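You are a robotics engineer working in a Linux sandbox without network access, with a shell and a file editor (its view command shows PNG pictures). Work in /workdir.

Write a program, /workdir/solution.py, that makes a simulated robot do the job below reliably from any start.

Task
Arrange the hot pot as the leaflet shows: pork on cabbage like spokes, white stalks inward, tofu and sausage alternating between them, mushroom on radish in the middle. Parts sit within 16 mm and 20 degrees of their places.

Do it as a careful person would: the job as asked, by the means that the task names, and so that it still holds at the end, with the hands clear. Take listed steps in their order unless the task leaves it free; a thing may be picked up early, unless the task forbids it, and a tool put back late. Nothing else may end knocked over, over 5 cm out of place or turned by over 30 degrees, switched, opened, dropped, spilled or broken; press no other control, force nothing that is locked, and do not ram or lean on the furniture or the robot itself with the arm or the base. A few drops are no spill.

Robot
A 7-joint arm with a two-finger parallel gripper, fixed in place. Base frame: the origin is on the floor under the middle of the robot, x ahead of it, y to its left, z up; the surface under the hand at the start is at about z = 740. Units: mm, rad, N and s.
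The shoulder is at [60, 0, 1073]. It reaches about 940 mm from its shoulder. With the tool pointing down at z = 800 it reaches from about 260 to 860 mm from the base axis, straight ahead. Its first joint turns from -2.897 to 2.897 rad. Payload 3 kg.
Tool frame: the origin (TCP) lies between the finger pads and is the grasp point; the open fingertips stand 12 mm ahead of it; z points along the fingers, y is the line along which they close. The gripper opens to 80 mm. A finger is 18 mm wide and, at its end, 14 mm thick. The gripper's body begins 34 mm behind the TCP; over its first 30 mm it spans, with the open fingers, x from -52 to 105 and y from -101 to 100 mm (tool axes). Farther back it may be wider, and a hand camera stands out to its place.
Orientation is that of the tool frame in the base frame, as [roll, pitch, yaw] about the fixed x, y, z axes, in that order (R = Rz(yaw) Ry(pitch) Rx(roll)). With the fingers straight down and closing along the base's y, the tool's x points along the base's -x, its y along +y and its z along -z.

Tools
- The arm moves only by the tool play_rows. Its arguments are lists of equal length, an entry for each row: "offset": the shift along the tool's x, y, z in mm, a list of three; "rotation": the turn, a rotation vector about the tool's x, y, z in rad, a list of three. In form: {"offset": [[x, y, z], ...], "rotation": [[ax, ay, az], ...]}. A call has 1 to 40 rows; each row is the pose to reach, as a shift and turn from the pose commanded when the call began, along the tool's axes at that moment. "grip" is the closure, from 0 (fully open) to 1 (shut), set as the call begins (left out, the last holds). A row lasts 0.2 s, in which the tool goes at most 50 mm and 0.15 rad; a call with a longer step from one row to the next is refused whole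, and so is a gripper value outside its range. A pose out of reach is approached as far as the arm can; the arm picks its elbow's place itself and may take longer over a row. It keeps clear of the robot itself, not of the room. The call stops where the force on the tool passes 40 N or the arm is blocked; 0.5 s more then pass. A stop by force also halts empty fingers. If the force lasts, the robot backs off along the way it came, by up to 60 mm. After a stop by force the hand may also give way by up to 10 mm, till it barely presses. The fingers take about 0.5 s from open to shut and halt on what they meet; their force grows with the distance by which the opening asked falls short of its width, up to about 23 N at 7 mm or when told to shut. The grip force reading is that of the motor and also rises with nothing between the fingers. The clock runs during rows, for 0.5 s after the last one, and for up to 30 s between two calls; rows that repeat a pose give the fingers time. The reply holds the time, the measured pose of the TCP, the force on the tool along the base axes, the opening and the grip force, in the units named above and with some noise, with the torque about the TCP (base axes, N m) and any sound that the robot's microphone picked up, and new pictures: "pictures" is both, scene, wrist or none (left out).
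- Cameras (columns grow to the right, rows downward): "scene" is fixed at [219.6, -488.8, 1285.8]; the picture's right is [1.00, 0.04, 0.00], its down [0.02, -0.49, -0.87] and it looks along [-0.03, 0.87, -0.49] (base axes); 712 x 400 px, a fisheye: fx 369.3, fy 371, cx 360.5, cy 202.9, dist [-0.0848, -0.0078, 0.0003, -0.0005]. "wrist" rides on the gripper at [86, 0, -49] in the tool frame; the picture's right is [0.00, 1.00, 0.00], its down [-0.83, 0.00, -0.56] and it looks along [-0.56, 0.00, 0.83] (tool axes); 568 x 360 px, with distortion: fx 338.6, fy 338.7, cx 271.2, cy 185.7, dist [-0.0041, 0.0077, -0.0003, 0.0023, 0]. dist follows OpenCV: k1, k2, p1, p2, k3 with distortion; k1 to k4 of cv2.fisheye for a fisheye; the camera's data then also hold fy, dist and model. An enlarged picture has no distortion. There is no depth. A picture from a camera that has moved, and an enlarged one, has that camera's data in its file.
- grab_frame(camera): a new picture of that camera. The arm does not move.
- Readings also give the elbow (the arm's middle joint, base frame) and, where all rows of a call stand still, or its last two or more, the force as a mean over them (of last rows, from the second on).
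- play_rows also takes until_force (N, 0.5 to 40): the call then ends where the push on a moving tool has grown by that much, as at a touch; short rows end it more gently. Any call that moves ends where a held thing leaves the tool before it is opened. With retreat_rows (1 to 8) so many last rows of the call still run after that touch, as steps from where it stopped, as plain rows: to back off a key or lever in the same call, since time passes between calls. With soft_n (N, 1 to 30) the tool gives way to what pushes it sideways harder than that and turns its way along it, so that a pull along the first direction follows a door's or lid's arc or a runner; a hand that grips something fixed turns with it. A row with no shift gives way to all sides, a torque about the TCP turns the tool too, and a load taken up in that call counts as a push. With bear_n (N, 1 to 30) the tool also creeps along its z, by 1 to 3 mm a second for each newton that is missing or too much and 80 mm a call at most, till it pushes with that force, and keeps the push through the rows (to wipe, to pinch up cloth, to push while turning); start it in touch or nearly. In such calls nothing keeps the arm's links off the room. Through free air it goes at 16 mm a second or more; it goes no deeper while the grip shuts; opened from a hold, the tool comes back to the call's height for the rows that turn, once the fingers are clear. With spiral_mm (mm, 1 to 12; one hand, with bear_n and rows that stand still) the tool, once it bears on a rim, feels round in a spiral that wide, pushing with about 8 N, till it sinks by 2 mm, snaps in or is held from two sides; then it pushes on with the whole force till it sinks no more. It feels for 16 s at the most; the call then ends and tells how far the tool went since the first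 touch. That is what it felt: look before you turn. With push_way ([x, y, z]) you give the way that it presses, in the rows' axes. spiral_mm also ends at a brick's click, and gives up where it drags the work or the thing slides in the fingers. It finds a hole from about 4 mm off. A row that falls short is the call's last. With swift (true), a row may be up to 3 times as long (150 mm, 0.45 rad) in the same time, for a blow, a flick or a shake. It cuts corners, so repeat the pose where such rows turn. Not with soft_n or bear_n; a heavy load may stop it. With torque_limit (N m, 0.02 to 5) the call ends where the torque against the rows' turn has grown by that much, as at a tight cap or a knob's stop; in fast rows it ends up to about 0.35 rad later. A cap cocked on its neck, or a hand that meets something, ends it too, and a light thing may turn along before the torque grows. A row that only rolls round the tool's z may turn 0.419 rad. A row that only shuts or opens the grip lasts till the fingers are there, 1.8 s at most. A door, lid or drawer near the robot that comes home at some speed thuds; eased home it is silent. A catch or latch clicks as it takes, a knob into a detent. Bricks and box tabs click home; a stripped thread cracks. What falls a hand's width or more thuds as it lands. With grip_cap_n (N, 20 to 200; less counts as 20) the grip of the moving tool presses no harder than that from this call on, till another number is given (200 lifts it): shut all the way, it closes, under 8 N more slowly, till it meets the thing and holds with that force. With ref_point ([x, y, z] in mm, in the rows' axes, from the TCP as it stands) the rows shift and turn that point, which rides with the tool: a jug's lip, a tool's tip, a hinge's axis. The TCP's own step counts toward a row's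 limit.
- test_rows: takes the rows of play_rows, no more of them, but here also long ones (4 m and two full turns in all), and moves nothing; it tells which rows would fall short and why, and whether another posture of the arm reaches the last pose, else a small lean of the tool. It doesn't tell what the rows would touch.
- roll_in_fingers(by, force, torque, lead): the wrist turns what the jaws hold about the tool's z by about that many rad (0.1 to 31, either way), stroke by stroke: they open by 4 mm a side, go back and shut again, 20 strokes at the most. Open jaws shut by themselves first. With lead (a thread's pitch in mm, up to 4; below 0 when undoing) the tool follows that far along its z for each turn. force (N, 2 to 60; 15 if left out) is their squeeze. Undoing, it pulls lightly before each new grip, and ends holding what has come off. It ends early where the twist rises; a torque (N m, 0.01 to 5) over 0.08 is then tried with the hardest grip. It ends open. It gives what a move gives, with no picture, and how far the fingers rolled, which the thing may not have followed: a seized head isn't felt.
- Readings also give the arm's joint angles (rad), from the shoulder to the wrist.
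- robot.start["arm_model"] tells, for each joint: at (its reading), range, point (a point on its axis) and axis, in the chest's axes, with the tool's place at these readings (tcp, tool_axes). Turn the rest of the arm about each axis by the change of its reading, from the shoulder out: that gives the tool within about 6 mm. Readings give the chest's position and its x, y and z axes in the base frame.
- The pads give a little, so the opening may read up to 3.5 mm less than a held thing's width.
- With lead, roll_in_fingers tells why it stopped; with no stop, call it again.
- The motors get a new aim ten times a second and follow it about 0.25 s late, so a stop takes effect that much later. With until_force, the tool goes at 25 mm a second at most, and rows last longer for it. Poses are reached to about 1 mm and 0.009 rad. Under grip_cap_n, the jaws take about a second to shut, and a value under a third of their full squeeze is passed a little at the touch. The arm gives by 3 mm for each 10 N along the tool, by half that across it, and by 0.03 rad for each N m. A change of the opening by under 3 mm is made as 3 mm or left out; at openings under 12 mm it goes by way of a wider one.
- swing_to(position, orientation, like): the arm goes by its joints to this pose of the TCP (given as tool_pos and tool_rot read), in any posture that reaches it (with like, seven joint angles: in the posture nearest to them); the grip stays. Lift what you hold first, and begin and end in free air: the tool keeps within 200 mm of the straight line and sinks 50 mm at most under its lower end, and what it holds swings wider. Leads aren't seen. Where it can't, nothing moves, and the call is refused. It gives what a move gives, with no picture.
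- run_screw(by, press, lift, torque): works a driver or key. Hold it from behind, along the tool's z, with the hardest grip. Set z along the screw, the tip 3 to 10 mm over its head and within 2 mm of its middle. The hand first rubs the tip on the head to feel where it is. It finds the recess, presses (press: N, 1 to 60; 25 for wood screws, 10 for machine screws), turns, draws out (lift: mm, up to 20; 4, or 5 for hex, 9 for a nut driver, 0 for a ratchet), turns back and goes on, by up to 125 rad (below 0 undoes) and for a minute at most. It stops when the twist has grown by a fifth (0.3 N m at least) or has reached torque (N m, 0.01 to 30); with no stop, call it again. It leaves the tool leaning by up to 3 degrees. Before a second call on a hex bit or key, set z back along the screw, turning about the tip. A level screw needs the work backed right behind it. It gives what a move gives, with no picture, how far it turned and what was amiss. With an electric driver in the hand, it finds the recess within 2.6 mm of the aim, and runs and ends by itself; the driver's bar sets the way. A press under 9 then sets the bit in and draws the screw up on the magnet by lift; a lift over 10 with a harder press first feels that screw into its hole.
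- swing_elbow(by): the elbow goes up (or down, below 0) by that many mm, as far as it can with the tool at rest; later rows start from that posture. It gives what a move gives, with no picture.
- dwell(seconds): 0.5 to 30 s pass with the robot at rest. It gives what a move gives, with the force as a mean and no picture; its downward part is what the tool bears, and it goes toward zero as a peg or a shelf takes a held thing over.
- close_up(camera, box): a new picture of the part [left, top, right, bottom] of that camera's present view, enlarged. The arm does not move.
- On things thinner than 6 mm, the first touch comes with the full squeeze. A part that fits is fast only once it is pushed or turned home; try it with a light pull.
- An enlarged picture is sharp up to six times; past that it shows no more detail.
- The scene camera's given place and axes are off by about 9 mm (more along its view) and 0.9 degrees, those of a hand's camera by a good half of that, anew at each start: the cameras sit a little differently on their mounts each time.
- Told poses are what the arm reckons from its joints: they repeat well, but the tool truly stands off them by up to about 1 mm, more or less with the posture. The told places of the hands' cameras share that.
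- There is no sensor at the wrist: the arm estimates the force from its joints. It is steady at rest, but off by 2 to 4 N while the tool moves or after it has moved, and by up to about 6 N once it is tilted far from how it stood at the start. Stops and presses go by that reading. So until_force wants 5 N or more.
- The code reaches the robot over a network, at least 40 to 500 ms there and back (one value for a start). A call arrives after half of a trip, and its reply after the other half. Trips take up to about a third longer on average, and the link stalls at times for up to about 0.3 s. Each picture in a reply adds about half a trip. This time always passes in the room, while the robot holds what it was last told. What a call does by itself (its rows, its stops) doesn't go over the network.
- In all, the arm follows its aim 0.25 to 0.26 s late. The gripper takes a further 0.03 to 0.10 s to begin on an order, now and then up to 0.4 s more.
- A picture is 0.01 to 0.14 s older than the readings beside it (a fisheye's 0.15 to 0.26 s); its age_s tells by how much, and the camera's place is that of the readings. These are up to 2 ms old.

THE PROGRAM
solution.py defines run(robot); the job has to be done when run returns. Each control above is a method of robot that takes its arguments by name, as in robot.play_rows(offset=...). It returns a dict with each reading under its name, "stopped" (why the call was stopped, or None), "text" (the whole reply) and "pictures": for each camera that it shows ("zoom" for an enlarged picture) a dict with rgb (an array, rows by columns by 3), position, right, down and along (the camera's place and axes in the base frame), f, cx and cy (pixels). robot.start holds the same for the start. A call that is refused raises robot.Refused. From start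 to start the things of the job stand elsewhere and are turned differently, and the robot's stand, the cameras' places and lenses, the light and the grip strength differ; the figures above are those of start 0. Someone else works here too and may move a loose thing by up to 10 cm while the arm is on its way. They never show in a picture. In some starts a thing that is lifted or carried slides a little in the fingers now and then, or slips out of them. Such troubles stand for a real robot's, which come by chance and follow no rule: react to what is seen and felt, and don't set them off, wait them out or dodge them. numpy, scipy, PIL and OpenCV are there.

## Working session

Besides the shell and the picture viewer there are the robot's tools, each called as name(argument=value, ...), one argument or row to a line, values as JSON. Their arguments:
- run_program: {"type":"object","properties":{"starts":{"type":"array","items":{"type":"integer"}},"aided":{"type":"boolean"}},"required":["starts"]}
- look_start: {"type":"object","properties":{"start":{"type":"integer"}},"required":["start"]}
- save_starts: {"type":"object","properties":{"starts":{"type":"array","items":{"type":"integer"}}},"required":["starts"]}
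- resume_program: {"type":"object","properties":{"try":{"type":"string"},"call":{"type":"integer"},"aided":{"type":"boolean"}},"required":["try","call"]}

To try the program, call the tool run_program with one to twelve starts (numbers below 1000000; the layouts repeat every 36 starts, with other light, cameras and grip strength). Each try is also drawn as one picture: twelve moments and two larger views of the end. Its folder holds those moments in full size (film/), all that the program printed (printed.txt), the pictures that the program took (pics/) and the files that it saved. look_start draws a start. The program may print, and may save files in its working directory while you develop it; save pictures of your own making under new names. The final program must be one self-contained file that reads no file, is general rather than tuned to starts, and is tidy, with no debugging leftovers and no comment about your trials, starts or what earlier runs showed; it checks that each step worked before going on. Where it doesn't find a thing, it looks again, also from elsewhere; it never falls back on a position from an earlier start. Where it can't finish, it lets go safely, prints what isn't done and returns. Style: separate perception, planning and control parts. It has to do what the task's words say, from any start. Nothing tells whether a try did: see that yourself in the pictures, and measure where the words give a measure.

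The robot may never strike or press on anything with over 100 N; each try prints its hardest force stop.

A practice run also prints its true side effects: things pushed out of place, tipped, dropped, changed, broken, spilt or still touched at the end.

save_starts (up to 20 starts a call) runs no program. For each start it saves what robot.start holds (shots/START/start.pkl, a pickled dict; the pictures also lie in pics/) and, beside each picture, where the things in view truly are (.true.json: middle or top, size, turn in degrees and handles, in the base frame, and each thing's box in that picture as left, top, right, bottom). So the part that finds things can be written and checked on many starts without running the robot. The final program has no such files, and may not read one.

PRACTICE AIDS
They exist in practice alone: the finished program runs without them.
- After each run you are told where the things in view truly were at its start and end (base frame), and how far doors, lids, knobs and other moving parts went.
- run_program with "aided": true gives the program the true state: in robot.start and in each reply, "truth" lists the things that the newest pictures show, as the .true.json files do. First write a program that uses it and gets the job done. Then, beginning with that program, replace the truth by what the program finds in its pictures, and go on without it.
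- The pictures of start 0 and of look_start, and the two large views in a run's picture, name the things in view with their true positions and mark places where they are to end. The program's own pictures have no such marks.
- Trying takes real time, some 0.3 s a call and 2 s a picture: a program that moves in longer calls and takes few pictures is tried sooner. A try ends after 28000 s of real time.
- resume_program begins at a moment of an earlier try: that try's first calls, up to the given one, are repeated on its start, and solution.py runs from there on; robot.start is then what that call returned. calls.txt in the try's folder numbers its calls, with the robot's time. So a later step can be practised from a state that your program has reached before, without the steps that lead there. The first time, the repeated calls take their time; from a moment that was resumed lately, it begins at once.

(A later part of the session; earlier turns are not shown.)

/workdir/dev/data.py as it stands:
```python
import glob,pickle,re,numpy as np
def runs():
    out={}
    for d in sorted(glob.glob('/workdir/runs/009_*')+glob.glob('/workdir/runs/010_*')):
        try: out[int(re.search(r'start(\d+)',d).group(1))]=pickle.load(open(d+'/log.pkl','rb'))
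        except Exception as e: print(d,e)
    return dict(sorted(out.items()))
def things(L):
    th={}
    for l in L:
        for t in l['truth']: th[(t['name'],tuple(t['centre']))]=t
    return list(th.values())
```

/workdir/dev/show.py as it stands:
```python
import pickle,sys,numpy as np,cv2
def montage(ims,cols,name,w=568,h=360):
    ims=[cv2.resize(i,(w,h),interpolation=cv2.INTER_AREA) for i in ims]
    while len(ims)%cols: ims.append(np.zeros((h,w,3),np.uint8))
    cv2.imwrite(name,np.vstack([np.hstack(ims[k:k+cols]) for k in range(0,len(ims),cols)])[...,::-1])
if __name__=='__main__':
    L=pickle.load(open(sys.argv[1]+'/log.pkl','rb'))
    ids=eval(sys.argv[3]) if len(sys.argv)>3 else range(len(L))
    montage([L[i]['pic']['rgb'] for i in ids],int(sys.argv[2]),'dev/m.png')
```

```bash
cd /workdir; cat src/d_find.py src/e_plan.py
```

```text
NEARBY = (2.5, 2.5, 2.5, 0.1, 0.17, 0.17)
ON_SIDE = turn([np.pi / 2, 0, 0])


class Finder:
    """Finds the pieces of food in views, by fitting their known shapes to colour outlines and edges."""

    def __init__(self, scene, palette):
        self.scene, self.palette = scene, palette
        self.rng = np.random.default_rng(0)

    def prepare(self, view):
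        if view.shares is None:
            self.palette.classify(view)
            view.valid[view.covered_by(apply(self.scene.leaflet, LEAFLET.corners), 2)] = 0
        return view

    def spots(self, kind, views, around, reach):
        """The places near a point whose colour is most like the kind's, best first."""
        grain = 2.5
        points = plan_grid(pose_of(around, self.scene.pot[:3, :3]), (-reach[0], reach[0]), (-reach[1], reach[1]),
                           TABLE_Z + 8 + kind.solid.size[2] * 0.75, grain)
        views = [self.prepare(view) for view in views]
        image, weight = merged(views, [likeness(view, kind.name) for view in views], points)
        usable = np.float32((weight > 1e-3) & (self.scene.inside_counter(points) > 3))
        offsets = np.dstack(np.mgrid[-24:25, -24:25]) * grain
        score = np.zeros_like(image)
        for angle in np.arange(0, np.pi, np.pi / 8 if kind.symmetry == 1 else np.pi):
            inset = (abs(offsets @ spin(angle)[:2, :2]) / (kind.solid.size[:2] / 2)) ** 3
            inner, outer = np.float32(inset.sum(axis=2) < 0.8), np.float32(abs(inset.sum(axis=2) - 2.6) < 1.2)
            inside, outside = (cv2.filter2D(image * usable, -1, k / k.sum()) /
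                               np.maximum(cv2.filter2D(usable, -1, k / k.sum()), 0.6) for k in (inner, outer))
            score = np.maximum(score, inside - outside)
        peaks = (score == ndimage.maximum_filter(score, int(kind.solid.size[1] * 0.9 / grain))) & (score > 0.15)
        return points[peaks][np.argsort(-score[peaks])[:2 * kind.count + 10]]

    def patches(self, kind, views, centre, others):
        """The views' parts around a point, less what other pieces hide."""
        patches = []
        for view in map(self.prepare, views):
            valid = view.valid.copy()
            for other in others:
                nearer = np.linalg.norm(centre - view.eye) - np.linalg.norm(other.centre - view.eye)
                if nearer > 5 and apart(other.centre, centre) < 100 and other.centre[2] > centre[2] - 10:
                    valid[view.covered_by(apply(other.pose, other.kind.solid.corners))] = 0
            patches.append(Patch(view, likeness(view, kind.name), valid, centre, kind.solid.radius + 28))
        return patches

    def scorer(self, kind, patches, others):
        def score(poses):
            sunk, loose = self.scene.unrest(kind.solid, poses, others)
            value = np.mean([patch.match(kind.solid, poses)[0] for patch in patches], axis=0)
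            if kind in (PORK, CABBAGE, MUSHROOM) and len(patches) > 1:
                pairs = itertools.combinations([patch.pattern(kind.solid, poses) for patch in patches], 2)
                value += 0.35 * np.mean([(a * b).sum(axis=1) for a, b in pairs], axis=0)
            return value - 0.03 * np.maximum(sunk - 1, 0) - 0.02 * np.clip(loose - 0.5, 0, 7)
        return score

    def search(self, score, pose, spread, period, samples, rounds):
        """The best pose within a spread of (x, y, z, yaw, tilt, tilt) around the given one."""
        def poses(x):
            return pose_of(pose[:3, 3] + x[..., :3], turn(x[..., [4, 5, 3]] * (1, 1, 0)) @ spin(x[..., 3]) @ pose[:3, :3])

        starts = self.rng.normal(size=(samples, 6)) * spread
        starts[::3, 4:] = 0
        starts = starts[np.argsort(-score(poses(starts)))[:samples // 20]]
        starts = np.repeat(starts, 10, axis=0)
        starts += self.rng.normal(size=starts.shape) * np.minimum(spread, (4, 4, 4, 0.3, 0.25, 0.25)) / 2
        starts = starts[np.argsort(-score(poses(starts)))[:32]]
        starts[:, 3] = starts[0, 3] + wrapped(starts[:, 3] - starts[0, 3], period)
        best, value = evolve(lambda x: score(poses(x)), starts, rounds, self.rng)
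        return poses(best), value

    def fit(self, kind, views, spot, others, known=None, afresh=True, rounds=30):
        """The piece of this kind at a spot, as the views show it. A known pose is refined, and others are tried."""
        patches = self.patches(kind, views, spot, others)
        score = self.scorer(kind, patches, others)
        half = kind.solid.size / 2
        results = [] if known is None else [self.search(score, known, NEARBY, 2 * np.pi, 200, rounds)]
        lies = [(np.eye(3), half[2], np.pi / 2 if kind is TOFU else np.pi), (ON_SIDE, half[1], np.pi)]
        for lie, height, period in lies[:2 if kind in (TOFU, SAUSAGE) else 1] * afresh:
            start = pose_of([*spot[:2], self.scene.floor_under(spot, others) + height], lie)
            pose = self.search(score, start, (4, 4, 4, 2, 0.25, 0.25), period, 400, rounds // 2)[0]
            results.append(self.search(score, self.right_way_round(kind, pose, views), NEARBY, 2 * np.pi, 200, rounds))
        pose = self.settled(kind, self.right_way_round(kind, max(results, key=lambda r: r[1])[0], views), others)
        fits, shares = np.array([patch.match(kind.solid, pose[None]) for patch in patches])[..., 0].T
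        weakest = (fits / np.maximum(shares, 0.01))[shares >= min(0.5, shares.max())].min()
        return Piece(kind, self.right_side_up(pose, known), min(fits.sum() / max(shares.sum(), 0.7), 1.6 * weakest))

    def right_side_up(self, pose, known):
        """A piece on its side has tipped off a board, so its top faces away from that, unless it is known."""
        if pose[2, 2] > 0.4:
            return pose
        board = min(self.scene.boards, key=lambda board: apart(board[:3, 3], pose[:3, 3]))
        top = board[:3, :3] @ ((pose[:3, 3] - board[:3, 3]) @ board[:3, :3] / BOARD.size * (1, 1, 0)) ** 7
        if known is not None and known[2, 2] < 0.4 and abs(known[:3, 2] @ pose[:3, 2]) > 0.7:
            top = known[:3, 2]
        return pose if pose[:3, 2] @ top > 0 else pose @ pose_of(rotation=turn([np.pi, 0, 0]))

    def settled(self, kind, pose, others):
        """Lays a nearly level pose flat on what lies under it."""
        z = self.scene.floor_under(pose[:3, 3], others) + kind.solid.size[2] / 2
        if angle_between(pose[:3, 2], UP) < 0.13 and abs(pose[2, 3] - z) < 5:
            return pose_of([*pose[:2, 3], z], spin(heading(pose)))
        return pose

    def right_way_round(self, kind, pose, views):
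        """Turns a pose that fits the outline so that the leaf or the fat, and the top, are where they are seen."""
        if pose[2, 2] < 0:
            pose = pose @ pose_of(rotation=turn([np.pi, 0, 0]))
        if kind.symmetry != 1:
            return pose
        if kind is CABBAGE:
            marks = np.array([(x, y, 8) for x in (22, 26, 30) for y in (-10, -7, 7, 10)])
        else:
            marks = np.array([(x, y, 6) for x in range(-22, 23, 4) for y in (-13.5, -5)])
        points = apply(pose, np.array([marks, marks * (-1, -1, 1)]))
        lead = 0
        for view in views:
            red, blue = self.palette.features(view.sample(view.rgb, points).astype(np.float32))
            mark = (-blue if kind is CABBAGE else red).clip(-1, 1)
            lead += ((mark[0] - mark[1]) * (view.sample(view.valid, points) > 0).all(axis=0)).sum()
        return pose if lead >= 0 else pose @ pose_of(rotation=spin(np.pi))

    def agreement(self, piece, views):
        """For each view: how well it bears out the piece where it is believed to be, and how much of it is in view."""
        patches = self.patches(piece.kind, views, piece.centre, self.scene.besides(piece))
        fits, shares = np.array([patch.match(piece.kind.solid, piece.pose[None]) for patch in patches])[..., 0].T
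        return fits / np.maximum(shares, 0.3), shares

    def revise(self, piece, views, wanted):
        """Corrects a piece's pose from these views if they show it, and forgets the piece if it is not there."""
        fits, shares = self.agreement(piece, views)
        shown = shares > (0.4 if wanted else 0.7)
        if not wanted and (shown.sum() < 2 or piece.seen_closely and fits[shown].min() > 0.8 * piece.quality):
            return
        views = [view for view, shows in zip(views, shown) if shows] or views
        found = self.fit(piece.kind, views, piece.centre, self.scene.besides(piece), piece.pose)
        if found.quality < piece.kind.least:
            self.scene.forget(piece)
        else:
            piece.pose, piece.quality, piece.seen_closely = found.pose, found.quality, True

    def confirm(self, piece, views, view):
        """By how much a last view moves a piece; None if that or a neighbour is no longer where it was."""
        for other in self.scene.pieces:
            if apart(other.centre, piece.centre) < 90 and other.seen_closely and not self.scene.lying_on(other):
                (fit,), (share,) = self.agreement(other, [view])
                if share > 0.6 and fit < 0.45 * other.quality:
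                    return None
        found = self.fit(piece.kind, views + [view], piece.centre, self.scene.besides(piece), piece.pose, afresh=False)
        shift = (found.centre - piece.centre) * (1, 1, 0)
        return shift if np.linalg.norm(shift) < 4 else None

    def discover(self, views, around, reach):
        """Adds the pieces within reach of a point that these views show and that are not known yet."""
        for kind in KINDS:
            lacking, known, found = self.scene.lacking(kind), self.scene.pieces, []
            for spot in self.spots(kind, views, around, reach):
                taken = any(overlaps(spot, piece, kind) for piece in known + found)
                shown = best_views(views, spot, 3)
                if not taken and len(shown) > (0 if lacking else 1):
                    found += [self.fit(kind, shown, spot, known)]
                    found = [piece for piece in found if piece.quality >= kind.least
                             and not any(overlaps(piece.centre, other, kind) for other in known)]
            found.sort(key=lambda piece: -piece.quality)
            known += [piece for rank, piece in enumerate(found) if rank < lacking or piece.quality > kind.least + 0.15]

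    def update(self, views, around, reach, wanted=None):
        """Brings what is known of the surroundings of a point up to date."""
        for piece in sorted(self.scene.pieces, key=lambda piece: apart(piece.centre, around)):
            if apart(piece.centre, around) < reach + 30 and (piece is wanted or not self.scene.lying_on(piece)):
                self.revise(piece, views, piece is wanted)
        self.discover(views, around, (reach, reach))


def overlaps(point, piece, kind):
    """Whether what looks like a kind at a point is better explained by a piece that is there."""
    if (piece.kind, kind) in ((CABBAGE, PORK), (RADISH, MUSHROOM), (CABBAGE, SAUSAGE), (CABBAGE, MUSHROOM)):
        return False
    return piece.kind.solid.distance(piece.pose, np.array([*point[:2], piece.centre[2]])) < 4


def best_views(views, point, count):
    """The nearest views that show the surroundings of a point."""
    ring = point + np.column_stack([circle(25, 8), np.zeros(8)])
    shown = [view.sample(view.valid, ring[None]).mean() / np.linalg.norm(point - view.eye) for view in views]
    return [views[k] for k in np.argsort(shown)[::-1][:count] if shown[k] >= 0.4 * max(shown)]


# ======================================================================================================
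# Planning
# ======================================================================================================

DOWN = np.diag([-1.0, 1.0, -1.0])
CARRY_Z = 835.0
LEAST_CLEARANCE = 1.2
RELEASE_MARGIN = 2.5


def azimuth(points):
    return np.arctan2(points[..., 1] - SHOULDER[1], points[..., 0] - SHOULDER[0])


def lean_of(hands):
    """The turn that takes a hand from pointing straight down to where it points."""
    back = -hands[..., :3, 2]
    return unit(np.cross(UP, back)) * angle_between(UP, back)[..., None]


def twist_of(hands):
    """About how far the last joint stands from the middle of its range."""
    level = turn(-lean_of(hands)) @ hands[..., :3, :3] @ DOWN
    return wrapped(heading(level) - azimuth(hands[..., :3, 3]) - WRIST_MIDDLE)


def strain(hands):
    """What these poses cost the arm: stretching, folding, twisting and leaning."""
    axis = hands[..., :3, 2]
    flange = hands[..., :3, 3] - WRIST_BACK * axis - SHOULDER
    outward = unit(np.cross(axis, np.cross(flange * (1, 1, 0), axis)))
    reach = np.linalg.norm(flange - WRIST_OFFSET * outward, axis=-1)
    twist, lean = abs(twist_of(hands)), angle_between(axis, -UP)
    cost = (np.maximum(reach - 675, 0) / 14) ** 2 + (np.maximum(250 - reach, 0) / 16) ** 2
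    cost = cost + (np.maximum(twist - 2.1, 0) / 0.16) ** 2 + (lean / 0.4) ** 2
    return cost + 1e3 * ((reach > 715) | (twist > 2.7) | (lean > 1.0))


def discomfort(clearance):
    return (np.maximum(8 - clearance, 0) / 2) ** 2


def trail(waypoints, step, angle):
    """Poses along straight lines through the waypoints. The hand turns the way that its last joint can."""
    poses = []
    for ends in map(np.array, zip(waypoints, waypoints[1:])):
        yaws = twist_of(ends) + azimuth(ends[:, :3, 3]) + WRIST_MIDDLE
        first, last = np.column_stack([ends[:, :3, 3], yaws, lean_of(ends)])
        change = abs(last - first)
        count = max(np.linalg.norm(change[:3]) / step, (change[3] + np.linalg.norm(change[4:])) / angle)
        values = np.linspace(first, last, int(count) + 2)[1:]
        poses.append(pose_of(values[:, :3], turn(values[:, 4:]) @ spin(values[:, 3]) @ DOWN))
    return np.concatenate(poses)


def raised(pose, z, way=UP):
    return shifted(pose, way * np.maximum(z - pose[..., 2, 3:], 0) / way[..., 2:])


def viewpoint(point, distance, yaw, slant):
    """The pose of the hand whose camera looks at a point, so far off the vertical."""
    rotation = spin(yaw) @ turn([0, CAMERA_SLANT - slant, 0]) @ DOWN
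    sight = np.array([-np.sin(CAMERA_SLANT), 0, np.cos(CAMERA_SLANT)])
    return pose_of(point - rotation @ (CAMERA_PLACE + distance * sight), rotation)


def hand_points(gap):
    finger = FINGER + (0, gap / 2, 0)
    return np.vstack([finger, finger * (1, -1, 1), HAND])


def misplacement(piece, pose):
    """By how many mm and by what angle a piece is off a pose."""
    symmetry = piece.kind.symmetry
    yaw = abs(wrapped(heading(piece.pose) - heading(pose), 2 * np.pi / symmetry)) if symmetry else 0
    return np.linalg.norm(piece.centre - pose[:3, 3]), np.hypot(yaw, piece.tilt)


@dataclass
class Goal:
    """The poses that a piece may be laid down in, and by how many mm and what tilt it may miss them."""
    poses: np.ndarray
    play: float
    tilt: float


@dataclass
class Move:
    """How a piece is taken and laid down. The grasp is the hand's pose in the piece's frame."""
    grasp: np.ndarray
    grip: float
    opening: float
    release: float
    hover: np.ndarray
    pick: np.ndarray
    aim: np.ndarray = None
    put: np.ndarray = None

    def loaded(self, kind):
        """Points on the hand and on the piece that it holds."""
        return np.vstack([hand_points(self.release), apply(np.linalg.inv(self.grasp), kind.solid.middles[::2])])


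class Grasps:
    """All the ways to take a piece that are worth a thought, as arrays, with what each costs in itself."""

    def __init__(self, piece):
        kind, solid = piece.kind, piece.kind.solid
        slope = UP @ piece.pose[:3, :3]
        yaws = (np.arange(0, 4, 2 // len(kind.grips)) * np.pi / 2 if kind.symmetry
                else np.arctan2(slope[1], slope[0]) + np.arange(12) * np.pi / 6)
        grid = np.array(list(itertools.product(
            yaws, np.radians(np.arange(-90, 91, 15)), np.radians([0, -8, 8, -16, 16]),
            (0, -0.5, 0.5, -1, 1) if kind.symmetry == 1 else (0, -1, 1), (0.5, 3, 5, 7.5, 10.5))))
        yaw, lean, roll, along, height = grid.T
        lengthwise = (abs(np.sin(yaw)) > 0.5) & (len(kind.grips) > 1)
        self.width = np.where(lengthwise, solid.size[0], solid.size[1]) + 1.5
        self.grip = np.where(lengthwise, kind.grips[-1], kind.grips[0])
        along = along * np.where((kind.symmetry == 1) & ~lengthwise, 18, 4)
        height = height - solid.size[2] / 2 + 9.5 * np.cos(lean) + 8 * abs(np.sin(lean))
        frames = pose_of(rotation=spin(yaw))
        hands = (pose_of(np.column_stack([along, 0 * along, height]),
                         turn(np.outer(roll, (1, 0, 0))) @ turn(np.outer(lean, (0, 1, 0))) @ DOWN) @ pose_of((0, 0, -2.5)))
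        self.hands = frames @ hands
        across = frames[:, :3, 1] @ piece.pose[:3, :3].T
        self.way = unit(UP - across * across[:, 2:])
        cover = np.ones(len(grid))
        for side in np.multiply.outer((-0.5, 0.5), self.width):
            pad = apply(hands, PAD) + (hands[:, :3, 1] * side[:, None])[:, None]
            pad[..., 1] = 0.8 * side[:, None]
            cover = np.minimum(cover, (solid.distance(np.eye(4), apply(frames, pad)) < 0).mean(axis=1))
        self.cost = (0.5 / (cover + 0.01) ** 2 + (along / 10) ** 2 + (roll / 0.11) ** 2 + (lean / 0.6) ** 2
                     + 1e3 * ((cover < 0.2) | (self.way[:, 2] < 0.6)))
        alike = len(grid) // (kind.symmetry or len(yaws))
        self.family = np.arange(len(grid)) % alike


class Planner:
    """Chooses viewpoints, routes, grasps and the way to lay a piece down, so that the hand stays clear."""

    def __init__(self, scene):
        self.scene = scene
        self.rng = np.random.default_rng(0)
        self.refused = []

    def strain(self, hands):
        """The strain, with no hope for poses like those that the arm has refused."""
        cost = strain(hands)
        for pose in self.refused:
            alike = np.sum(hands[..., :3, :3] * pose[:3, :3], axis=(-1, -2)) > 1 + 2 * np.cos(0.2)
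            cost = cost + 1e3 * (alike & (apart(hands[..., :3, 3], pose[:3, 3]) < 30))
        return cost

    def clearance(self, hands, points, pieces, horizon=10):
        return self.scene.distance(apply(hands, points), pieces, horizon=horizon).min(axis=-1)

    def room(self, hands, points, pieces):
        """The clearance to the sides: being just above what a piece lies on is no lack of room."""
        return self.clearance(shifted(hands, 4 * UP), points, pieces)

    def routes(self, start, goal, points, pieces):
        """Clear routes between two poses, the shortest first."""
        enough = self.clearance(np.array([start, goal]), points, pieces, 15).min() - 1
        halfway = trail([start, goal], 20, 0.1)
        halfway = halfway[len(halfway) // 2]
        over_pot = pose_of([*self.scene.pot[:2, 3], halfway[2, 3]],
                           spin(azimuth(self.scene.pot[:3, 3]) - azimuth(halfway[:3, 3])) @ halfway[:3, :3])
        for z, detour in itertools.product((0, 890, 980, 1080), ([], [over_pot])):
            route = [raised(pose, z) for pose in (start, *detour, goal)][z == 0:] + [goal] * (z > 0)
            if self.clearance(trail([start, *route], 12, 0.1), points, pieces, 15).min() >= enough:
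                yield route

    def viewpoints(self, point, distance, start, earlier, subject=None):
        """Poses from which to look at a point, best first: unhindered, near at hand and unlike the earlier views."""
        options = np.array(list(itertools.product((1, 1.25, 1.5), np.arange(20) * np.pi / 10, (0.3, 0.55, 0.8, 1.0))))
        hands = np.array([viewpoint(point, distance * far, yaw, slant) for far, yaw, slant in options])
        sights = unit(apply(hands, CAMERA_PLACE[None])[:, 0] - point)
        ring = point + np.column_stack([circle(18, 8), np.zeros(8)])
        if subject is not None:
            ring = apply(subject.pose, subject.kind.solid.top[::6])
        rays = ring[:, None] + np.multiply.outer(sights, np.arange(12, 90, 4.0)).transpose(0, 2, 1)[:, None]
        others = [piece for piece in self.scene.pieces if piece is not subject]
        hidden = (self.scene.distance(rays, others, horizon=4).min(axis=2) < 3).mean(axis=1)
        cost = (strain(hands) + 12 * hidden + 6 * (options[:, 0] - 1) + ((options[:, 2] - 0.5) / 0.25) ** 2
                + 0.8 * abs(twist_of(hands) - twist_of(start)) + 0.3 * twist_of(hands) ** 2
                + 1e3 * (self.clearance(hands, hand_points(80), self.scene.pieces, 30) < 22))
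        for view in earlier:
            cost += (np.maximum(0.75 - angle_between(sights, view.eye - point), 0) / 0.14) ** 2
        return [hands[k] for k in np.argsort(cost) if cost[k] < 1e3]

    def goal_at(self, place):
        count = place.kind.symmetry or 12
        return Goal(place.pose(self.scene.pot) @ pose_of(rotation=spin(np.arange(count) * 2 * np.pi / count)), 7.5, 0.2)

    def goal_aside(self, piece, upright=True):
        """A free, level spot within easy reach, on a board if there is one, with any heading."""
        others = [other for other in self.scene.pieces if other is not piece]
        spots = plan_grid(self.scene.pot, (-480, 481), (-160, 161), 0, 16).reshape(-1, 3)
        spots = np.vstack([spots + UP * z for z in (TABLE_Z, TABLE_Z + BOARD.size[2])])
        rings = np.array([(*xy, 0) for share in (0.1, 0.55, 1) for xy in circle(share * (piece.kind.solid.radius + 12), 12)])
        level = (self.scene.distance(spots[:, None] + rings - UP, horizon=4) < 0).all(axis=1)
        level &= (self.scene.distance(spots[:, None] + rings + 3 * UP, others, horizon=4) > 2).all(axis=1)
        room = np.min([apart(spots, other.centre) - other.kind.solid.radius for other in others]
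                      + [apart(spots, self.scene.pot[:3, 3]) - POT_RADIUS - 50, self.scene.inside_counter(spots),
                         LEAFLET.distance(self.scene.leaflet, spots) - 60], axis=0) - piece.kind.solid.radius
        cost = ((np.maximum(45 - room, 0) / 10) ** 2 + ((apart(spots, SHOULDER) - 530) / 110) ** 4
                + 3 * (spots[:, 2] == TABLE_Z) + apart(spots, piece.centre) / 200
                + 20 * (apart(spots, piece.centre) < 40) + 1e3 * ~level)
        lie = np.eye(3) if upright else piece.pose[:3, :3]
        spot = spots[cost.argmin()] + UP * piece.kind.solid.depth(lie)
        return Goal(pose_of(spot, spin(np.arange(12) * np.pi / 6) @ lie), 10, 0.5 if upright else 0.1)

    def laid(self, solid, aims, changes):
        """The poses of a piece held just above its aims, changed by (x, y, yaw, tilt, tilt)."""
        rotations = turn(changes[:, [3, 4, 2]] * (1, 1, 0)) @ spin(changes[:, 2]) @ aims[..., :3, :3]
        lift = 1 + solid.depth(rotations) - solid.depth(aims)
        return pose_of(aims[..., :3, 3] + np.column_stack([changes[:, :2], lift]), rotations)

    def put_cost(self, kind, grasp, release, goal, aims, changes, others):
        poses = self.laid(kind.solid, aims, changes)
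        hands, points = poses @ grasp, hand_points(release)
        shift, tilt = np.linalg.norm(changes[:, :2], axis=1), np.linalg.norm(changes[:, 3:], axis=1)
        cost = self.strain(hands) + strain(raised(hands, CARRY_Z)) + 1e3 * ((shift > goal.play) | (tilt > goal.tilt))
        cost += 3 * (shift / goal.play) ** 2 + 6 * (tilt / goal.tilt) ** 2 + (changes[:, 2] / 0.05) ** 2 * (kind.symmetry > 0)
        sane = cost < 1e3
        if sane.any():
            cost[sane] += discomfort(self.room(hands[sane], points, others))
            cost[sane] += 10 * np.maximum(2.5 - self.clearance(hands[sane], points[::2], others), 0)
            cost[sane] += discomfort(self.room(shifted(poses[sane], 3 * UP), kind.solid.middles, others)) / 2
        return cost

    def rough_put(self, kind, grasp, release, goal, others):
        """The cost, aim and changes of the best among a few ways to lay down a piece that is held like this."""
        lean = lean_of(goal.poses @ grasp)
        inward = unit(self.scene.pot[:2, 3] - goal.poses[:, :2, 3]) * 0.7 * goal.play
        righting = -unit(lean[:, :2]) * np.minimum(np.linalg.norm(lean, axis=1), 0.8 * goal.tilt)[:, None]
        none = np.zeros((len(lean), 1))
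        changes = np.vstack([np.hstack([inward * shift, none, righting * right])
                             for shift, right in ((0, 0), (1, 0), (0, 1))])
        aims = np.tile(goal.poses, (3, 1, 1))
        costs = self.put_cost(kind, grasp, release, goal, aims, changes, others)
        return costs.min(), aims[costs.argmin()], changes[costs.argmin()]

    def fine_put(self, kind, grasp, release, goal, aim, changes, others):
        """The best pose of the hand for laying a piece down at an aim, or None if there is no clear one."""
        population = changes + self.rng.normal(size=(20, 5)) * (2, 2, 0.05, 0.05, 0.05)
        population[0] = changes
        best, score = evolve(lambda x: -self.put_cost(kind, grasp, release, goal, aim, x, others), population, 14, self.rng)
        pose = self.laid(kind.solid, aim, best[None])[0]
        path = trail([raised(pose @ grasp, CARRY_Z), pose @ grasp], 4, 0.1)
        clear = min(self.clearance(path, hand_points(release), others).min(),
                    self.clearance(path @ np.linalg.inv(grasp), kind.solid.middles, others).min() + 1)
        return pose @ grasp if clear >= LEAST_CLEARANCE and score > -1e3 else None

    def picks(self, piece, grasps, chosen, others):
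        """For the chosen grasps: what taking the piece costs, and the best opening to come with."""
        hands = piece.pose @ grasps.hands[chosen]
        costs, openings = np.full(len(chosen), np.inf), np.zeros(len(chosen))
        for width, margin in itertools.product(np.unique(grasps.width[chosen]), (7, 3.5)):
            points = hand_points(width + 2 * margin)
            some = np.nonzero((grasps.width[chosen] == width) & (costs > discomfort(margin)))[0]
            if len(some):
                cost = discomfort(margin) + discomfort(self.room(hands[some], points, others))
                cost[self.clearance(hands[some], points, others + [piece]) < LEAST_CLEARANCE + 0.5] = np.inf
                openings[some[cost < costs[some]]] = width + 2 * margin
                costs[some] = np.minimum(costs[some], cost)
        return costs, openings

    def moves(self, piece, goal):
        """Clear ways to take a piece to a goal, about the best first."""
        kind, others = piece.kind, [other for other in self.scene.pieces if other is not piece]
        grasps = Grasps(piece)
        picks = piece.pose @ grasps.hands
        hovers = raised(picks, CARRY_Z, grasps.way)
        costs = grasps.cost + strain(picks) + strain(hovers)
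        hopes = costs + np.min([2 * strain(aim @ grasps.hands).clip(max=12) for aim in goal.poses], axis=0)
        order = np.argsort(hopes)[:min((hopes < 1e3).sum(), 4800)]
        for batch in (order[k:k + 800] for k in range(0, len(order), 800)):
            extras, openings = self.picks(piece, grasps, batch, others)
            puts, options = {}, []
            for k, extra, opening in sorted(zip(batch, extras, openings), key=lambda o: hopes[o[0]] + o[1]):
                if np.isfinite(extra) and (grasps.family[k] in puts or len(puts) < 60):
                    release = grasps.width[k] + 2 * RELEASE_MARGIN
                    if grasps.family[k] not in puts:
                        puts[grasps.family[k]] = self.rough_put(kind, grasps.hands[k], release, goal, others)[0]
                    options.append((costs[k] + extra + puts[grasps.family[k]], puts[grasps.family[k]], k, opening, release))
            for _, _, k, opening, release in sorted(option for option in options if option[1] < 60)[:40]:
                path = trail([hovers[k], picks[k]], 4, 0.1)
                clear = min(self.clearance(path, hand_points(opening), others + [piece]).min(),
                            self.clearance(path, hand_points(grasps.width[k]), others).min())
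                if clear >= LEAST_CLEARANCE and self.strain(picks[k]) < 1e3:
                    yield Move(grasps.hands[k], grasps.grip[k], opening, release, hovers[k], picks[k])

    def finish(self, kind, move, goal, others):
        """Works out where the hand lets go in this move. Tells whether there is a clear way."""
        _, move.aim, changes = self.rough_put(kind, move.grasp, move.release, goal, others)
        move.put = self.fine_put(kind, move.grasp, move.release, goal, move.aim, changes, others)
        return move.put is not None
```

```bash
cd /workdir; cat src/f_control.py src/g_job.py dev/wrap.py dev/build.sh dev/ed.py
```

```text
# ======================================================================================================
# Control
# ======================================================================================================

class Setback(Exception):
    """A step did not work out."""


class Arm:
    """Moves the hand, works the fingers and takes pictures, and checks each time what came of it."""

    def __init__(self, robot):
        self.robot, self.reading = robot, robot.start
        self.mount = None
        self.asked = 80.0

    @property
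    def pose(self):
        return tool_pose(self.reading)

    @property
    def gap(self):
        return self.reading["finger_gap"]

    @property
    def holds(self):
        return self.reading["gripper_force"] > 0.5

    def rows(self, poses):
        steps = np.linalg.inv(self.pose) @ poses
        return {"offset": steps[:, :3, 3].tolist(),
                "rotation": Rotation.from_matrix(steps[:, :3, :3]).as_rotvec().tolist()}

    def can_follow(self, route):
        try:
            return "would fall short" not in self.robot.test_rows(**self.rows(trail([self.pose, *route], 130, 0.7)))
        except self.robot.Refused:
            return False

    def play(self, route, step, **options):
        """Plays a route until something stops it. Returns how many mm the hand ends from its last pose."""
        poses = trail([self.pose, *route], step, 0.13)
        for first in range(0, len(poses), 20):
            self.reading = self.robot.play_rows(**self.rows(poses[first:first + 20]), **options)
            if self.reading["stopped"] or np.linalg.norm(self.pose[:3, 3] - poses[:first + 20][-1, :3, 3]) > 10:
                break
        marks = [(0, 0, 0), (40, 0, 0), (0, 40, 0)]
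        return np.linalg.norm(apply(self.pose, marks) - apply(route[-1], marks), axis=1).max()

    def follow(self, route, opening=None, step=40):
        """Goes through free air, setting the fingers on the way."""
        options = {}
        if opening is not None and abs(opening - self.asked) > 0.1:
            self.asked, options = opening, {"grip": 1 - opening / 80}
        if self.play(route, step, **options) > 8:
            raise Setback(f"the arm did not get there ({self.reading['stopped']})")

    def feel_to(self, pose):
        """Goes slowly and stops at a touch. Returns how many mm it fell short."""
        return self.play([pose], 5, until_force=7)

    def set_fingers(self, opening):
        self.asked = opening
        self.reading = self.robot.play_rows(offset=[[0, 0, 0]], rotation=[[0, 0, 0]], grip=1 - opening / 80)

    def lift_elbow(self):
        """Moves near the base let the elbow sink to one side, which narrows what the arm can reach."""
        if abs(self.reading["joint angles"][2]) > 0.45:
            try:
                self.reading = self.robot.swing_elbow(by=200)
            except self.robot.Refused:
                pass

    def view(self):
        view = View(self.robot.grab_frame(camera="wrist")["pictures"]["wrist"], self.pose, self.gap)
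        if self.mount is not None:
            view.correct(self.mount)
            view.mask_fingers()
        return view


# ======================================================================================================
# The job
# ======================================================================================================

MOST_TRIES = 10
MOST_SEARCHES = 8


class Cook:
    """Fills the leaflet's places in its order. Every step starts from what was last seen, so mishaps are mended."""

    def __init__(self, robot):
        self.arm = Arm(robot)
        self.scene = self.finder = self.planner = None
        self.tries = Counter()
        self.searches = 0

    # -------------------------------------------------------------------------------------------- looking

    def view_from_above(self, point, distance, yaw, slant):
        """A view from so high up that nothing on the counter is in the way."""
        self.arm.follow([viewpoint(np.asarray(point, float), distance, yaw, slant)], 80)
        return self.arm.view()

    def find_pot(self):
        """The pot's middle and four views of it from all round."""
        ahead = azimuth(self.arm.pose[:3, 3])
        for bearing in ahead + np.array([0, -0.5, -1.0, 0.5, -1.5, 1.0]):
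            point = SHOULDER * (1, 1, 0) + (500 * np.cos(bearing), 500 * np.sin(bearing), 765)
            centre = spot_pot(self.view_from_above(point, 480, bearing, 0.49))
            if centre is not None:
                centre = spot_pot(self.view_from_above((*centre, 770), 430, azimuth(centre), 0.18))
            if centre is not None:
                return centre, [self.view_from_above((*centre, 770), 435, azimuth(centre) + yaw, slant)
                                for yaw, slant in ((-1.3, 0.52), (0, 0.18), (1.5, 0.52), (3.1, 0.26))]
        raise Setback("the pot is not to be seen")

    def get_bearings(self):
        """Finds the pot, the camera's true place on the hand, the furniture and the food."""
        self.arm.follow([raised(self.arm.pose, 1120)], 80)
        centre, pot_views = self.find_pot()
        pot = pot_pose(pot_views, Palette(pot_views), centre)
        others = [self.view_from_above(apply(pot, [(x, y, 15)])[0], 430, heading(pot) + np.pi / 2, slant)
                  for x, y, slant in ((350, -90, 0.26), (350, 100, 0.52), (0, 200, 0.52),
                                      (-350, 100, 0.52), (-350, -90, 0.26))]
        calibration = calibrate(pot_views, others, centre)
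        if calibration is None:
            raise Setback("the views of the pot do not agree")
        self.arm.mount, centre = calibration
        views = pot_views + others
        for view in views:
            view.correct(self.arm.mount)
            view.mask_fingers()
        palette = Palette(views)
        for view in views:
            palette.classify(view)
        self.scene = find_furniture(views, pot_pose(pot_views, palette, centre), np.random.default_rng(0))
        self.finder, self.planner = Finder(self.scene, palette), Planner(self.scene)
        self.finder.discover(views, self.scene.pot[:3, 3], (640, 400))

    def route(self, start, goal, points, pieces, before=(), after=()):
        """A clear route that the arm can follow, with what comes before and after it, or None."""
        routes = itertools.islice(self.planner.routes(start, goal, points, pieces), 2)
        return next((route for route in routes if self.arm.can_follow([*before, *route, *after])), None)

    def look(self, point, distance, reach, wanted=None):
        """Looks at a point from two sides and takes in what is around it."""
        views = []
        for _ in range(2):
            self.arm.lift_elbow()
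            hands = self.planner.viewpoints(point, distance, self.arm.pose, views, wanted)[:24]
            routes = (self.route(self.arm.pose, hand, hand_points(80), self.scene.pieces) for hand in hands)
            route = next((route for route in routes if route), None)
            if route is None:
                raise Setback("there is no place to look from")
            self.arm.follow(route, 80)
            views.append(self.arm.view())
        self.finder.update(views, point, reach, wanted)
        return views

    def inspect(self, piece):
        return self.look(piece.centre, 220, 80, piece)

    def search(self):
        """Looks for missing pieces where one was last seen, and then all over the counter."""
        self.searches += 1
        start = np.array([*self.scene.lost_at[:2], TABLE_Z + 15])
        points = apply(self.scene.pot, list(itertools.product((-450, -240, 0, 240, 450), (-100, 100), [15])))
        for point in [start, *sorted(points, key=lambda point: apart(point, start))]:
            if any(map(self.scene.lacking, KINDS)):
                self.look(point, 330, 170)

    # ------------------------------------------------------------------------------------------- carrying

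    def choose(self, piece, goal):
        """The best move that the arm can make all through, with the route to its beginning, or None."""
        self.planner.refused = []
        others, start = self.scene.besides(piece), self.arm.pose
        for move in itertools.islice(self.planner.moves(piece, goal), 25):
            if not self.planner.finish(piece.kind, move, goal, others):
                continue
            route = self.route(start, move.hover, hand_points(80), self.scene.pieces, after=[move.pick, move.hover])
            if route is None:
                self.planner.refused.append(move.pick)
            elif self.route(move.hover, raised(move.put, CARRY_Z), move.loaded(piece.kind), others, route, [move.put]):
                return move, route
            else:
                self.planner.refused.append(move.put)
        return None

    def take(self, piece, move, route, views):
        """Takes a piece, after a last look from just above it, and lifts it."""
        self.arm.follow(route, move.opening)
        shift = self.finder.confirm(piece, views, self.arm.view())
        if shift is None:
            raise Setback(f"the {piece.kind.name} or its neighbour has moved")
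        move.pick = shifted(move.pick, shift)
        if self.arm.feel_to(move.pick) > 4:
            raise Setback(f"the fingers met something at the {piece.kind.name}")
        self.arm.set_fingers(move.grip)
        if not self.arm.holds:
            self.arm.set_fingers(move.opening)
            self.arm.set_fingers(move.grip - 1.5)
        if not self.arm.holds:
            raise Setback(f"the fingers closed on no {piece.kind.name}")

    def lay(self, piece, move, goal):
        """Carries a piece that is held to its goal and lets go of it there."""
        others = self.scene.besides(piece)
        self.arm.follow([move.hover], step=20)
        route = self.route(self.arm.pose, raised(move.put, CARRY_Z), move.loaded(piece.kind), others, after=[move.put])
        if route is None or not self.arm.holds:
            raise Setback(f"the {piece.kind.name} did not come along")
        self.arm.follow(route)
        self.arm.view()
        if not self.arm.holds:
            raise Setback(f"the {piece.kind.name} slipped out")
        if self.arm.feel_to(move.put) > 8:
            raise Setback(f"the {piece.kind.name} met something")
        self.arm.set_fingers(move.release)

    def carry(self, piece, move, route, goal, views):
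        try:
            self.take(piece, move, route, views)
            self.lay(piece, move, goal)
        except Setback:
            piece.setbacks += 1
            raise
        finally:
            if self.arm.asked < move.release:
                self.arm.set_fingers(move.release)
            piece.pose = self.arm.pose @ np.linalg.inv(move.grasp)
            self.arm.follow([raised(self.arm.pose, CARRY_Z)], step=20)
        self.inspect(piece)

    def shift(self, piece, place):
        """Brings a piece to a place, or aside if that is None or can't be done in one move."""
        views = self.inspect(piece)
        if piece not in self.scene.pieces or place and self.occupant(place):
            return
        goals = [self.planner.goal_at(place)] if place else []
        if piece.setbacks or not place:
            goals += [self.planner.goal_aside(piece, upright) for upright in (True, False)[:1 + (piece.tilt > 1)]]
        for goal in goals:
            choice = self.choose(piece, goal)
            if choice:
                return self.carry(piece, *choice, goal, views)
        piece.setbacks += 1

    # ------------------------------------------------------------------------------------------- deciding

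    def occupant(self, place):
        """The piece that sits rightly at a place, or None. What has been hard to mend may use more of the margin."""
        if place.base and not self.occupant(place.base):
            return None
        limits = (11, 0.2) if self.tries[place] < 4 else (14.5, 0.31)
        pose = place.pose(self.scene.pot)
        return next((piece for piece in self.scene.pieces
                     if piece.kind is place.kind and np.less(misplacement(piece, pose), limits).all()), None)

    def spare(self, kind):
        settled = [self.occupant(place) for place in PLACES]
        return [piece for piece in self.scene.pieces if piece.kind is kind and piece not in settled]

    def fill(self, place):
        """Does the next thing that helps to fill a place."""
        self.tries[place] += 1
        pose, pot = place.pose(self.scene.pot), self.scene.pot[:3, 3]

        def bother(piece):
            outside = apart(piece.centre, pot) > POT_RADIUS
            return 500 * outside + 300 * piece.setbacks + 300 * piece.tilt + apart(piece.centre, pose[:3, 3])

        piece = min(self.spare(place.kind), key=bother)
        others = [other for other in self.scene.besides(piece) if not place.base or other is not self.occupant(place.base)]
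        in_the_way = self.scene.lying_on(piece) + [
            other for other in others
            if place.kind.solid.distance(pose, apply(other.pose, other.kind.solid.middles) - 4 * UP).min() < 2]
        if piece.setbacks >= 3 and piece.setbacks % 2:
            piece.setbacks += 1
            in_the_way += sorted(others, key=lambda other: apart(other.centre, piece.centre))[:1]
        if in_the_way:
            self.shift((self.scene.lying_on(in_the_way[0]) + in_the_way)[0], None)
        else:
            self.shift(piece, place)

    def next_place(self):
        return next((place for place in PLACES if not self.occupant(place) and self.tries[place] < MOST_TRIES
                     and self.spare(place.kind) and (not place.base or self.occupant(place.base))), None)

    def arrange(self):
        checked = False
        for _ in range(len(PLACES) * MOST_TRIES):
            try:
                if any(map(self.scene.lacking, KINDS)) and self.searches < MOST_SEARCHES:
                    self.search()
                place = self.next_place()
                if place:
                    checked = False
                    self.fill(place)
                elif checked:
                    return
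                else:
                    self.look(self.scene.pot[:3, 3] + 25 * UP, 340, 140)
                    checked = True
            except Setback as setback:
                print(f"Trying again: {setback}.")


def run(robot):
    cook = Cook(robot)
    for _ in range(3):
        try:
            cook.get_bearings()
            break
        except Setback as setback:
            print(f"Looking again: {setback}.")
    else:
        print("Not done: nothing was arranged, because the pot was not found.")
        return
    cook.arrange()
    undone = [str(place) for place in PLACES if not cook.occupant(place)]
    print("Not done: " + ", ".join(undone) + "." if undone else "The hot pot is arranged.")


# ---- development logging
import pickle as _pk, sys as _sys, time as _time, traceback as _tb
_LOG = open('log.txt', 'w', buffering=1); _V = []; _ST = {}
def _l(*a): print('%6.1f' % _ST['cook'].arm.reading['time_s'] if 'cook' in _ST else '', *a, file=_LOG)
np.set_printoptions(suppress=True, precision=1, linewidth=200)
def _p(p): return '%s(%.0f,%.0f,%.0f y%.0f t%.0f q%.2f)' % (p.kind.name[:3], *p.centre, np.degrees(heading(p.pose)), np.degrees(p.tilt), p.quality)
def _hook(cls, name, after, before=None):
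    f = getattr(cls, name)
    def g(self, *a, **k):
        b = before(self, *a, **k) if before else None
        try: r = f(self, *a, **k)
        except Setback as e:
            if not getattr(e, 'told', 0): e.told = 1; _l('SETBACK', name, e)
            raise
        after(self, r, b, *a, **k); return r
    setattr(cls, name, g)
def _snap():
    S = _ST['cook'].scene
    return None if S is None else [(p.kind.name, p.pose.copy(), p.quality, p.seen_closely) for p in S.pieces]
class _Spy:
    def __init__(s, r): s._r = r
    def __getattr__(s, n):
        f = getattr(s._r, n)
        if n in ('start', 'Refused'): return f
        def g(**k):
            _ST['calls'] = _ST.get('calls', 0) + 1
            r = f(**k); _ST['reply'] = r
            if n == 'test_rows' and 'would fall short' in r: _l('  test_rows no:', str(r['would fall short'])[:200])
            if n in ('play_rows', 'swing_elbow') and r['stopped']: _l('  STOPPED', r['stopped'], r['ft_force'])
            if n in ('play_rows', 'swing_elbow') and 'sound' in r['text']: _l('  SOUND', [x for x in r['text'].split('\n') if 'sound' in x])
            if n == 'swing_elbow': _l('  elbow', r['joint angles'])
            return r
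        return g
def _view(self, v, b):
    r = _ST['reply']; v.n = len(_V)
    _V.append(dict(pic={k: x for k, x in r['pictures']['wrist'].items() if k != 'rgb'}, jpg=cv2.imencode('.png', r['pictures']['wrist']['rgb'])[1], tool=v.tool, gap=v.gap, truth=r.get('truth'), pieces=_snap(), by=_sys._getframe(2).f_code.co_name, call=_ST['calls'], move=_ST.get('move')))
_hook(Arm, 'view', _view)
_hook(Arm, 'set_fingers', lambda s, r, b, w: _l('  fingers %.1f -> %.1f %.1fN' % (w, s.gap, s.reading['gripper_force'])))
_hook(Arm, 'feel_to', lambda s, r, b, p: _l('  feel short %.1f' % r, (s.pose - p)[:3, 3], 'F', s.reading['ft_force'], 'grip', s.gap, s.reading['gripper_force'], 'q3 %.1f' % s.reading['joint angles'][2]))
_hook(Arm, 'follow', lambda *a, **k: None)
def _upd(s, r, b, views, around, reach, wanted=None):
    out = []
    for p in s.scene.pieces:
        if p not in b: out.append('+' + _p(p))
        elif p is wanted or np.linalg.norm(p.centre - b[p][:3, 3]) > 3 or angle_between(p.pose[:3, 2], b[p][:3, 2]) > .2: out.append(('*' if p is wanted else '~') + _p(p) + 'd%.0f' % np.linalg.norm(p.centre - b[p][:3, 3]))
    out += ['-' + _p(p) for p in b if p not in s.scene.pieces]
    _l('  look', [v.n for v in views], *out)
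_hook(Finder, 'update', _upd, lambda s, *a, **k: {p: p.pose.copy() for p in s.scene.pieces})
_hook(Finder, 'confirm', lambda s, r, b, p, vs, v: _l('  confirm', v.n, r))
_hook(Cook, 'get_bearings', lambda s, r, b: _l('bearings', s.arm.mount[:3], s.arm.mount[3:] * 57.3, s.scene.pot[:2, 3], round(np.degrees(heading(s.scene.pot)), 1), *map(_p, s.scene.pieces)))
_hook(Cook, 'fill', lambda *a: None, lambda s, place: _l('FILL', place, 'try', s.tries[place], 'call', _ST['calls'], 'cpu %.0f' % _time.process_time()))
_hook(Cook, 'search', lambda *a: None, lambda s: _l('SEARCH', [k.name for k in KINDS if s.scene.lacking(k)]))
def _ch(s, r, b, p, goal):
    if r is None: return _l('  no move', _p(p), 'play', goal.play, goal.tilt)
    m = r[0]; _ST['move'] = (p.kind.name, m.grasp.copy(), m.put.copy()); T = m.put @ np.linalg.inv(m.grasp)
    _l('  move' + ' ASIDE' * (goal.play == 10), 'g', m.grasp[:3, 3], 'op %.0f lean %.0f/%.0f tw %.1f/%.1f' % (m.opening, np.degrees(np.linalg.norm(lean_of(m.pick))), np.degrees(np.linalg.norm(lean_of(m.put))), twist_of(m.pick), twist_of(m.put)), 'to', T[:3, 3], 'r %.0f' % apart(m.pick[:3, 3], SHOULDER))
_hook(Cook, 'choose', _ch)
for _n in ('take', 'lay', 'look'): _hook(Cook, _n, lambda *a, **k: None)
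_init = Cook.__init__
def _i(s, robot): _init(s, robot); _ST['cook'] = s
Cook.__init__ = _i
_run = run
def run(robot):
    try: _run(_Spy(robot))
    except Exception: _tb.print_exc(); _l(_tb.format_exc())
    c = _ST['cook']; S = c.scene
    if S is not None:
        _l('END cpu %.0f' % _time.process_time(), *map(_p, S.pieces))
        _pk.dump(dict(views=_V, mount=c.arm.mount, palette=c.finder.palette.__dict__, scene={k: x for k, x in S.__dict__.items() if k != 'pieces'}, end=_snap()), open('log.pkl', 'wb'))
    else: _pk.dump(dict(views=_V), open('log.pkl', 'wb'))
#!/bin/bash
cd /workdir; cat src/*.py > solution.py; [ "$1" = final ] || cat dev/wrap.py >> solution.py; python3 -c "import ast;ast.parse(open('solution.py').read())"; python3 -m pyflakes solution.py 2>/dev/null | head; wc -l solution.py
def sub(f,*pairs):
    f='/workdir/src/'+f if '/' not in f else f
    s=open(f).read()
    for a,b in zip(pairs[::2],pairs[1::2]):
        assert s.count(a)==1,(f,a,s.count(a)); s=s.replace(a,b)
    open(f,'w').write(s)
```

```bash
cd /workdir; cat dev/lib.py dev/rl.py dev/t3.py dev/p1.py; ls runs/011_start1 runs/011_start1/film | head -40; df -h /workdir | tail -1
```

```text
import glob,sys,pickle,time,os
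sys.path.insert(0,'/workdir/dev')
for f in sorted(glob.glob('/workdir/src/*.py')): exec(compile(open(f).read(),f,'exec'),globals())
from data import runs,things
from show import montage
np.set_printoptions(suppress=True,precision=2,linewidth=200)
def draw(im,v,solid,T,col=(255,0,0),k=1,off=(0,0)):
    eye=np.linalg.inv(T)[:3]@np.r_[v.eye,1];f=solid.planes@np.r_[eye,1]>0;a,b=f[solid.sides.T]
    for m,s in zip(solid.middles[(a!=b)|(a&solid.sharp)],solid.spans[(a!=b)|(a&solid.sharp)]):
        q=(v.project(apply(T,[m-s/2,m+s/2]))-off+.5)*k-.5
        if abs(q).max()<5000: cv2.line(im,tuple((q[0]*16).astype(int)),tuple((q[1]*16).astype(int)),col,1,cv2.LINE_AA,4)
    return im
def crop(v,solid,T,size=200,extra=()):
    c=v.project(T[:3,3]);h=max(10,int(solid.radius*1.5*v.lens[0,0]/np.linalg.norm(T[:3,3]-v.eye)));k=size/2/h;o=c-h
    im=cv2.warpAffine(v.rgb,np.array([[k,0,(.5-o[0])*k-.5],[0,k,(.5-o[1])*k-.5]]),(size,size),flags=cv2.INTER_CUBIC)
    for E in extra: draw(im,v,solid,E,(0,0,255),k,o)
    return draw(im,v,solid,T,(255,0,0),k,o)
def sheet(ims,cols,name='dev/m.png'):
    ims=list(ims)
    while len(ims)%cols: ims.append(np.zeros_like(ims[0]))
    cv2.imwrite(name,np.vstack([np.hstack(ims[k:k+cols]) for k in range(0,len(ims),cols)])[...,::-1])
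KN={'cab':CABBAGE,'por':PORK,'tof':TOFU,'blo':SAUSAGE,'rad':RADISH,'mus':MUSHROOM}
def load(starts=None):
    SC=pickle.load(open('/workdir/dev/scenes.pkl','rb'))
    for s,L in runs().items():
        if starts and s not in starts: continue
        m,pd,sd=SC[s];P=Palette.__new__(Palette);P.__dict__=pd;S=Scene(sd['pot']);S.__dict__.update(sd)
        V=[View(l['pic'],tool_pose(l),80) for l in L[:-1]]
        for v in V: v.correct(m);v.mask_fingers()
        yield s,L,V,P,S
from lib import *
K={k.name:k for k in KINDS}
class Run:
    def __init__(s,d):
        d=sorted(glob.glob('/workdir/runs/'+d))[-1];s.d=d;s.D=D=pickle.load(open(d+'/log.pkl','rb'));s.L=D['views']
        s.P=Palette.__new__(Palette);s.P.__dict__=D['palette'];s.S=Scene(D['scene']['pot']);s.S.__dict__.update(D['scene']);s.F=Finder(s.S,s.P)
    def view(s,n):
        l=s.L[n];v=View(dict(l['pic'],rgb=cv2.imdecode(l['jpg'],1)),l['tool'],l['gap']);v.correct(s.D['mount']);v.mask_fingers();return v
    def at(s,n):
        s.S.pieces=[Piece(K[k],T.copy(),q,c) for k,T,q,c in (s.L[n]['pieces'] or [] if n<len(s.L) else s.D['end'])];return s.S.pieces
    def drawn(s,n,m=None):
        v=s.view(n);im=v.rgb.copy()
        for p in s.at(n if m is None else m): draw(im,v,p.kind.solid,p.pose)
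        cv2.putText(im,str(n),(5,20),0,.6,(0,0,255),2);return im
from rl import *
ims=[]
R=Run(sys.argv[1])
for n,l in enumerate(R.L):
    if l['by']!='lay': continue
    k,G,put=l['move'];v=R.view(n);im=draw(v.rgb.copy(),v,K[k].solid,v.tool@np.linalg.inv(G));cv2.putText(im,str(n),(130,170),0,.9,(0,0,255),2);ims.append(im[140:,120:440])
montage(ims[:28],7,'dev/m.png',200,138)
from lib import *
from multiprocessing import Pool
FO=pickle.load(open('dev/found.pkl','rb'));K={k.name:k for k in KINDS}
def scene(s,L,S):
    ps=[Piece(K[n],T,q) for n,T,q in FO[s] if q>K[n].least and S.inside_counter(T[:3,3])>3];S.pieces=ps
    for p in ps:
        c=[t for t in things(L) if KN.get(t['name'][:3]) is p.kind and np.linalg.norm(p.centre-t['centre'])<20]
        if c and c[0]['tilt']<3: p.pose=pose_of(c[0]['centre'],spin(np.radians(c[0]['yaw'])))
        elif c: p.pose[:3,3]=c[0]['centre']
    return ps
def job(s0):
  for s,L,V,P,S in load([s0]):
    ps=scene(s,L,S);PL=Planner(S);done=[];out=[];t0=time.time()
    for place in PLACES:
        c=[p for p in ps if p.kind is place.kind and p not in done]
        if not c: continue
        p=min(c,key=lambda p:apart(p.centre,S.pot[:3,3]));done.append(p)
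        for stage in(0,1,0):
            goal=PL.goal_aside(p) if stage else PL.goal_at(place);oth=[q for q in ps if q is not p];t1=time.time()
            m=next((m for m in itertools.islice(PL.moves(p,goal),12) if PL.finish(p.kind,m,goal,oth)),None)
            if m is None: out.append(f'  {place} stage{stage} NONE tilt {np.degrees(p.tilt):.0f} r {apart(p.centre,SHOULDER):.0f} {time.time()-t1:.1f}s');continue
            T=m.put@np.linalg.inv(m.grasp);d=np.degrees
            if VERB or stage or d(np.linalg.norm(lean_of(m.pick)))>25:
              out.append(f'  {place} st{stage} tilt {d(p.tilt):.0f} r {apart(p.centre,SHOULDER):.0f} | g {m.grasp[:3,3].round(0)} grip {m.grip} op {m.opening:.0f} lean {d(np.linalg.norm(lean_of(m.pick))):.0f} room {PL.room(m.pick,hand_points(m.opening),oth):.1f} tw {twist_of(m.pick):.1f} | lean {d(np.linalg.norm(lean_of(m.put))):.0f} off {apart(T[:3,3],m.aim[:3,3]):.1f} tilt {d(angle_between(T[:3,2],UP)):.0f} room {PL.room(m.put,hand_points(m.release),oth):.1f} tw {twist_of(m.put):.1f} {time.time()-t1:.1f}s')
            p.pose=pose_of([*T[:2,3],m.aim[2,3]],spin(heading(T)))
            if not stage: break
        else: p.pose=place.pose(S.pot)
    return f'{s} n={len(ps)} {time.time()-t0:.0f}s\n'+'\n'.join(out)
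ST=eval(sys.argv[1]) if len(sys.argv)>1 else list(FO);VERB=len(ST)<3
if __name__=='__main__':
  with Pool(2) as pool:
    for o in pool.imap(job,ST): print(o,flush=True)
runs/011_start1:
calls.txt
film
film.png
log.pkl
log.txt
pics
printed.txt
solution.py

runs/011_start1/film:
00_0s.png
01_76s.png
02_114s.png
03_184s.png
04_257s.png
05_402s.png
06_552s.png
07_801s.png
08_936s.png
09_1159s.png
10_1356s.png
11_1650s.png
/dev/vda        252G  2.3G   79G   3% /
```

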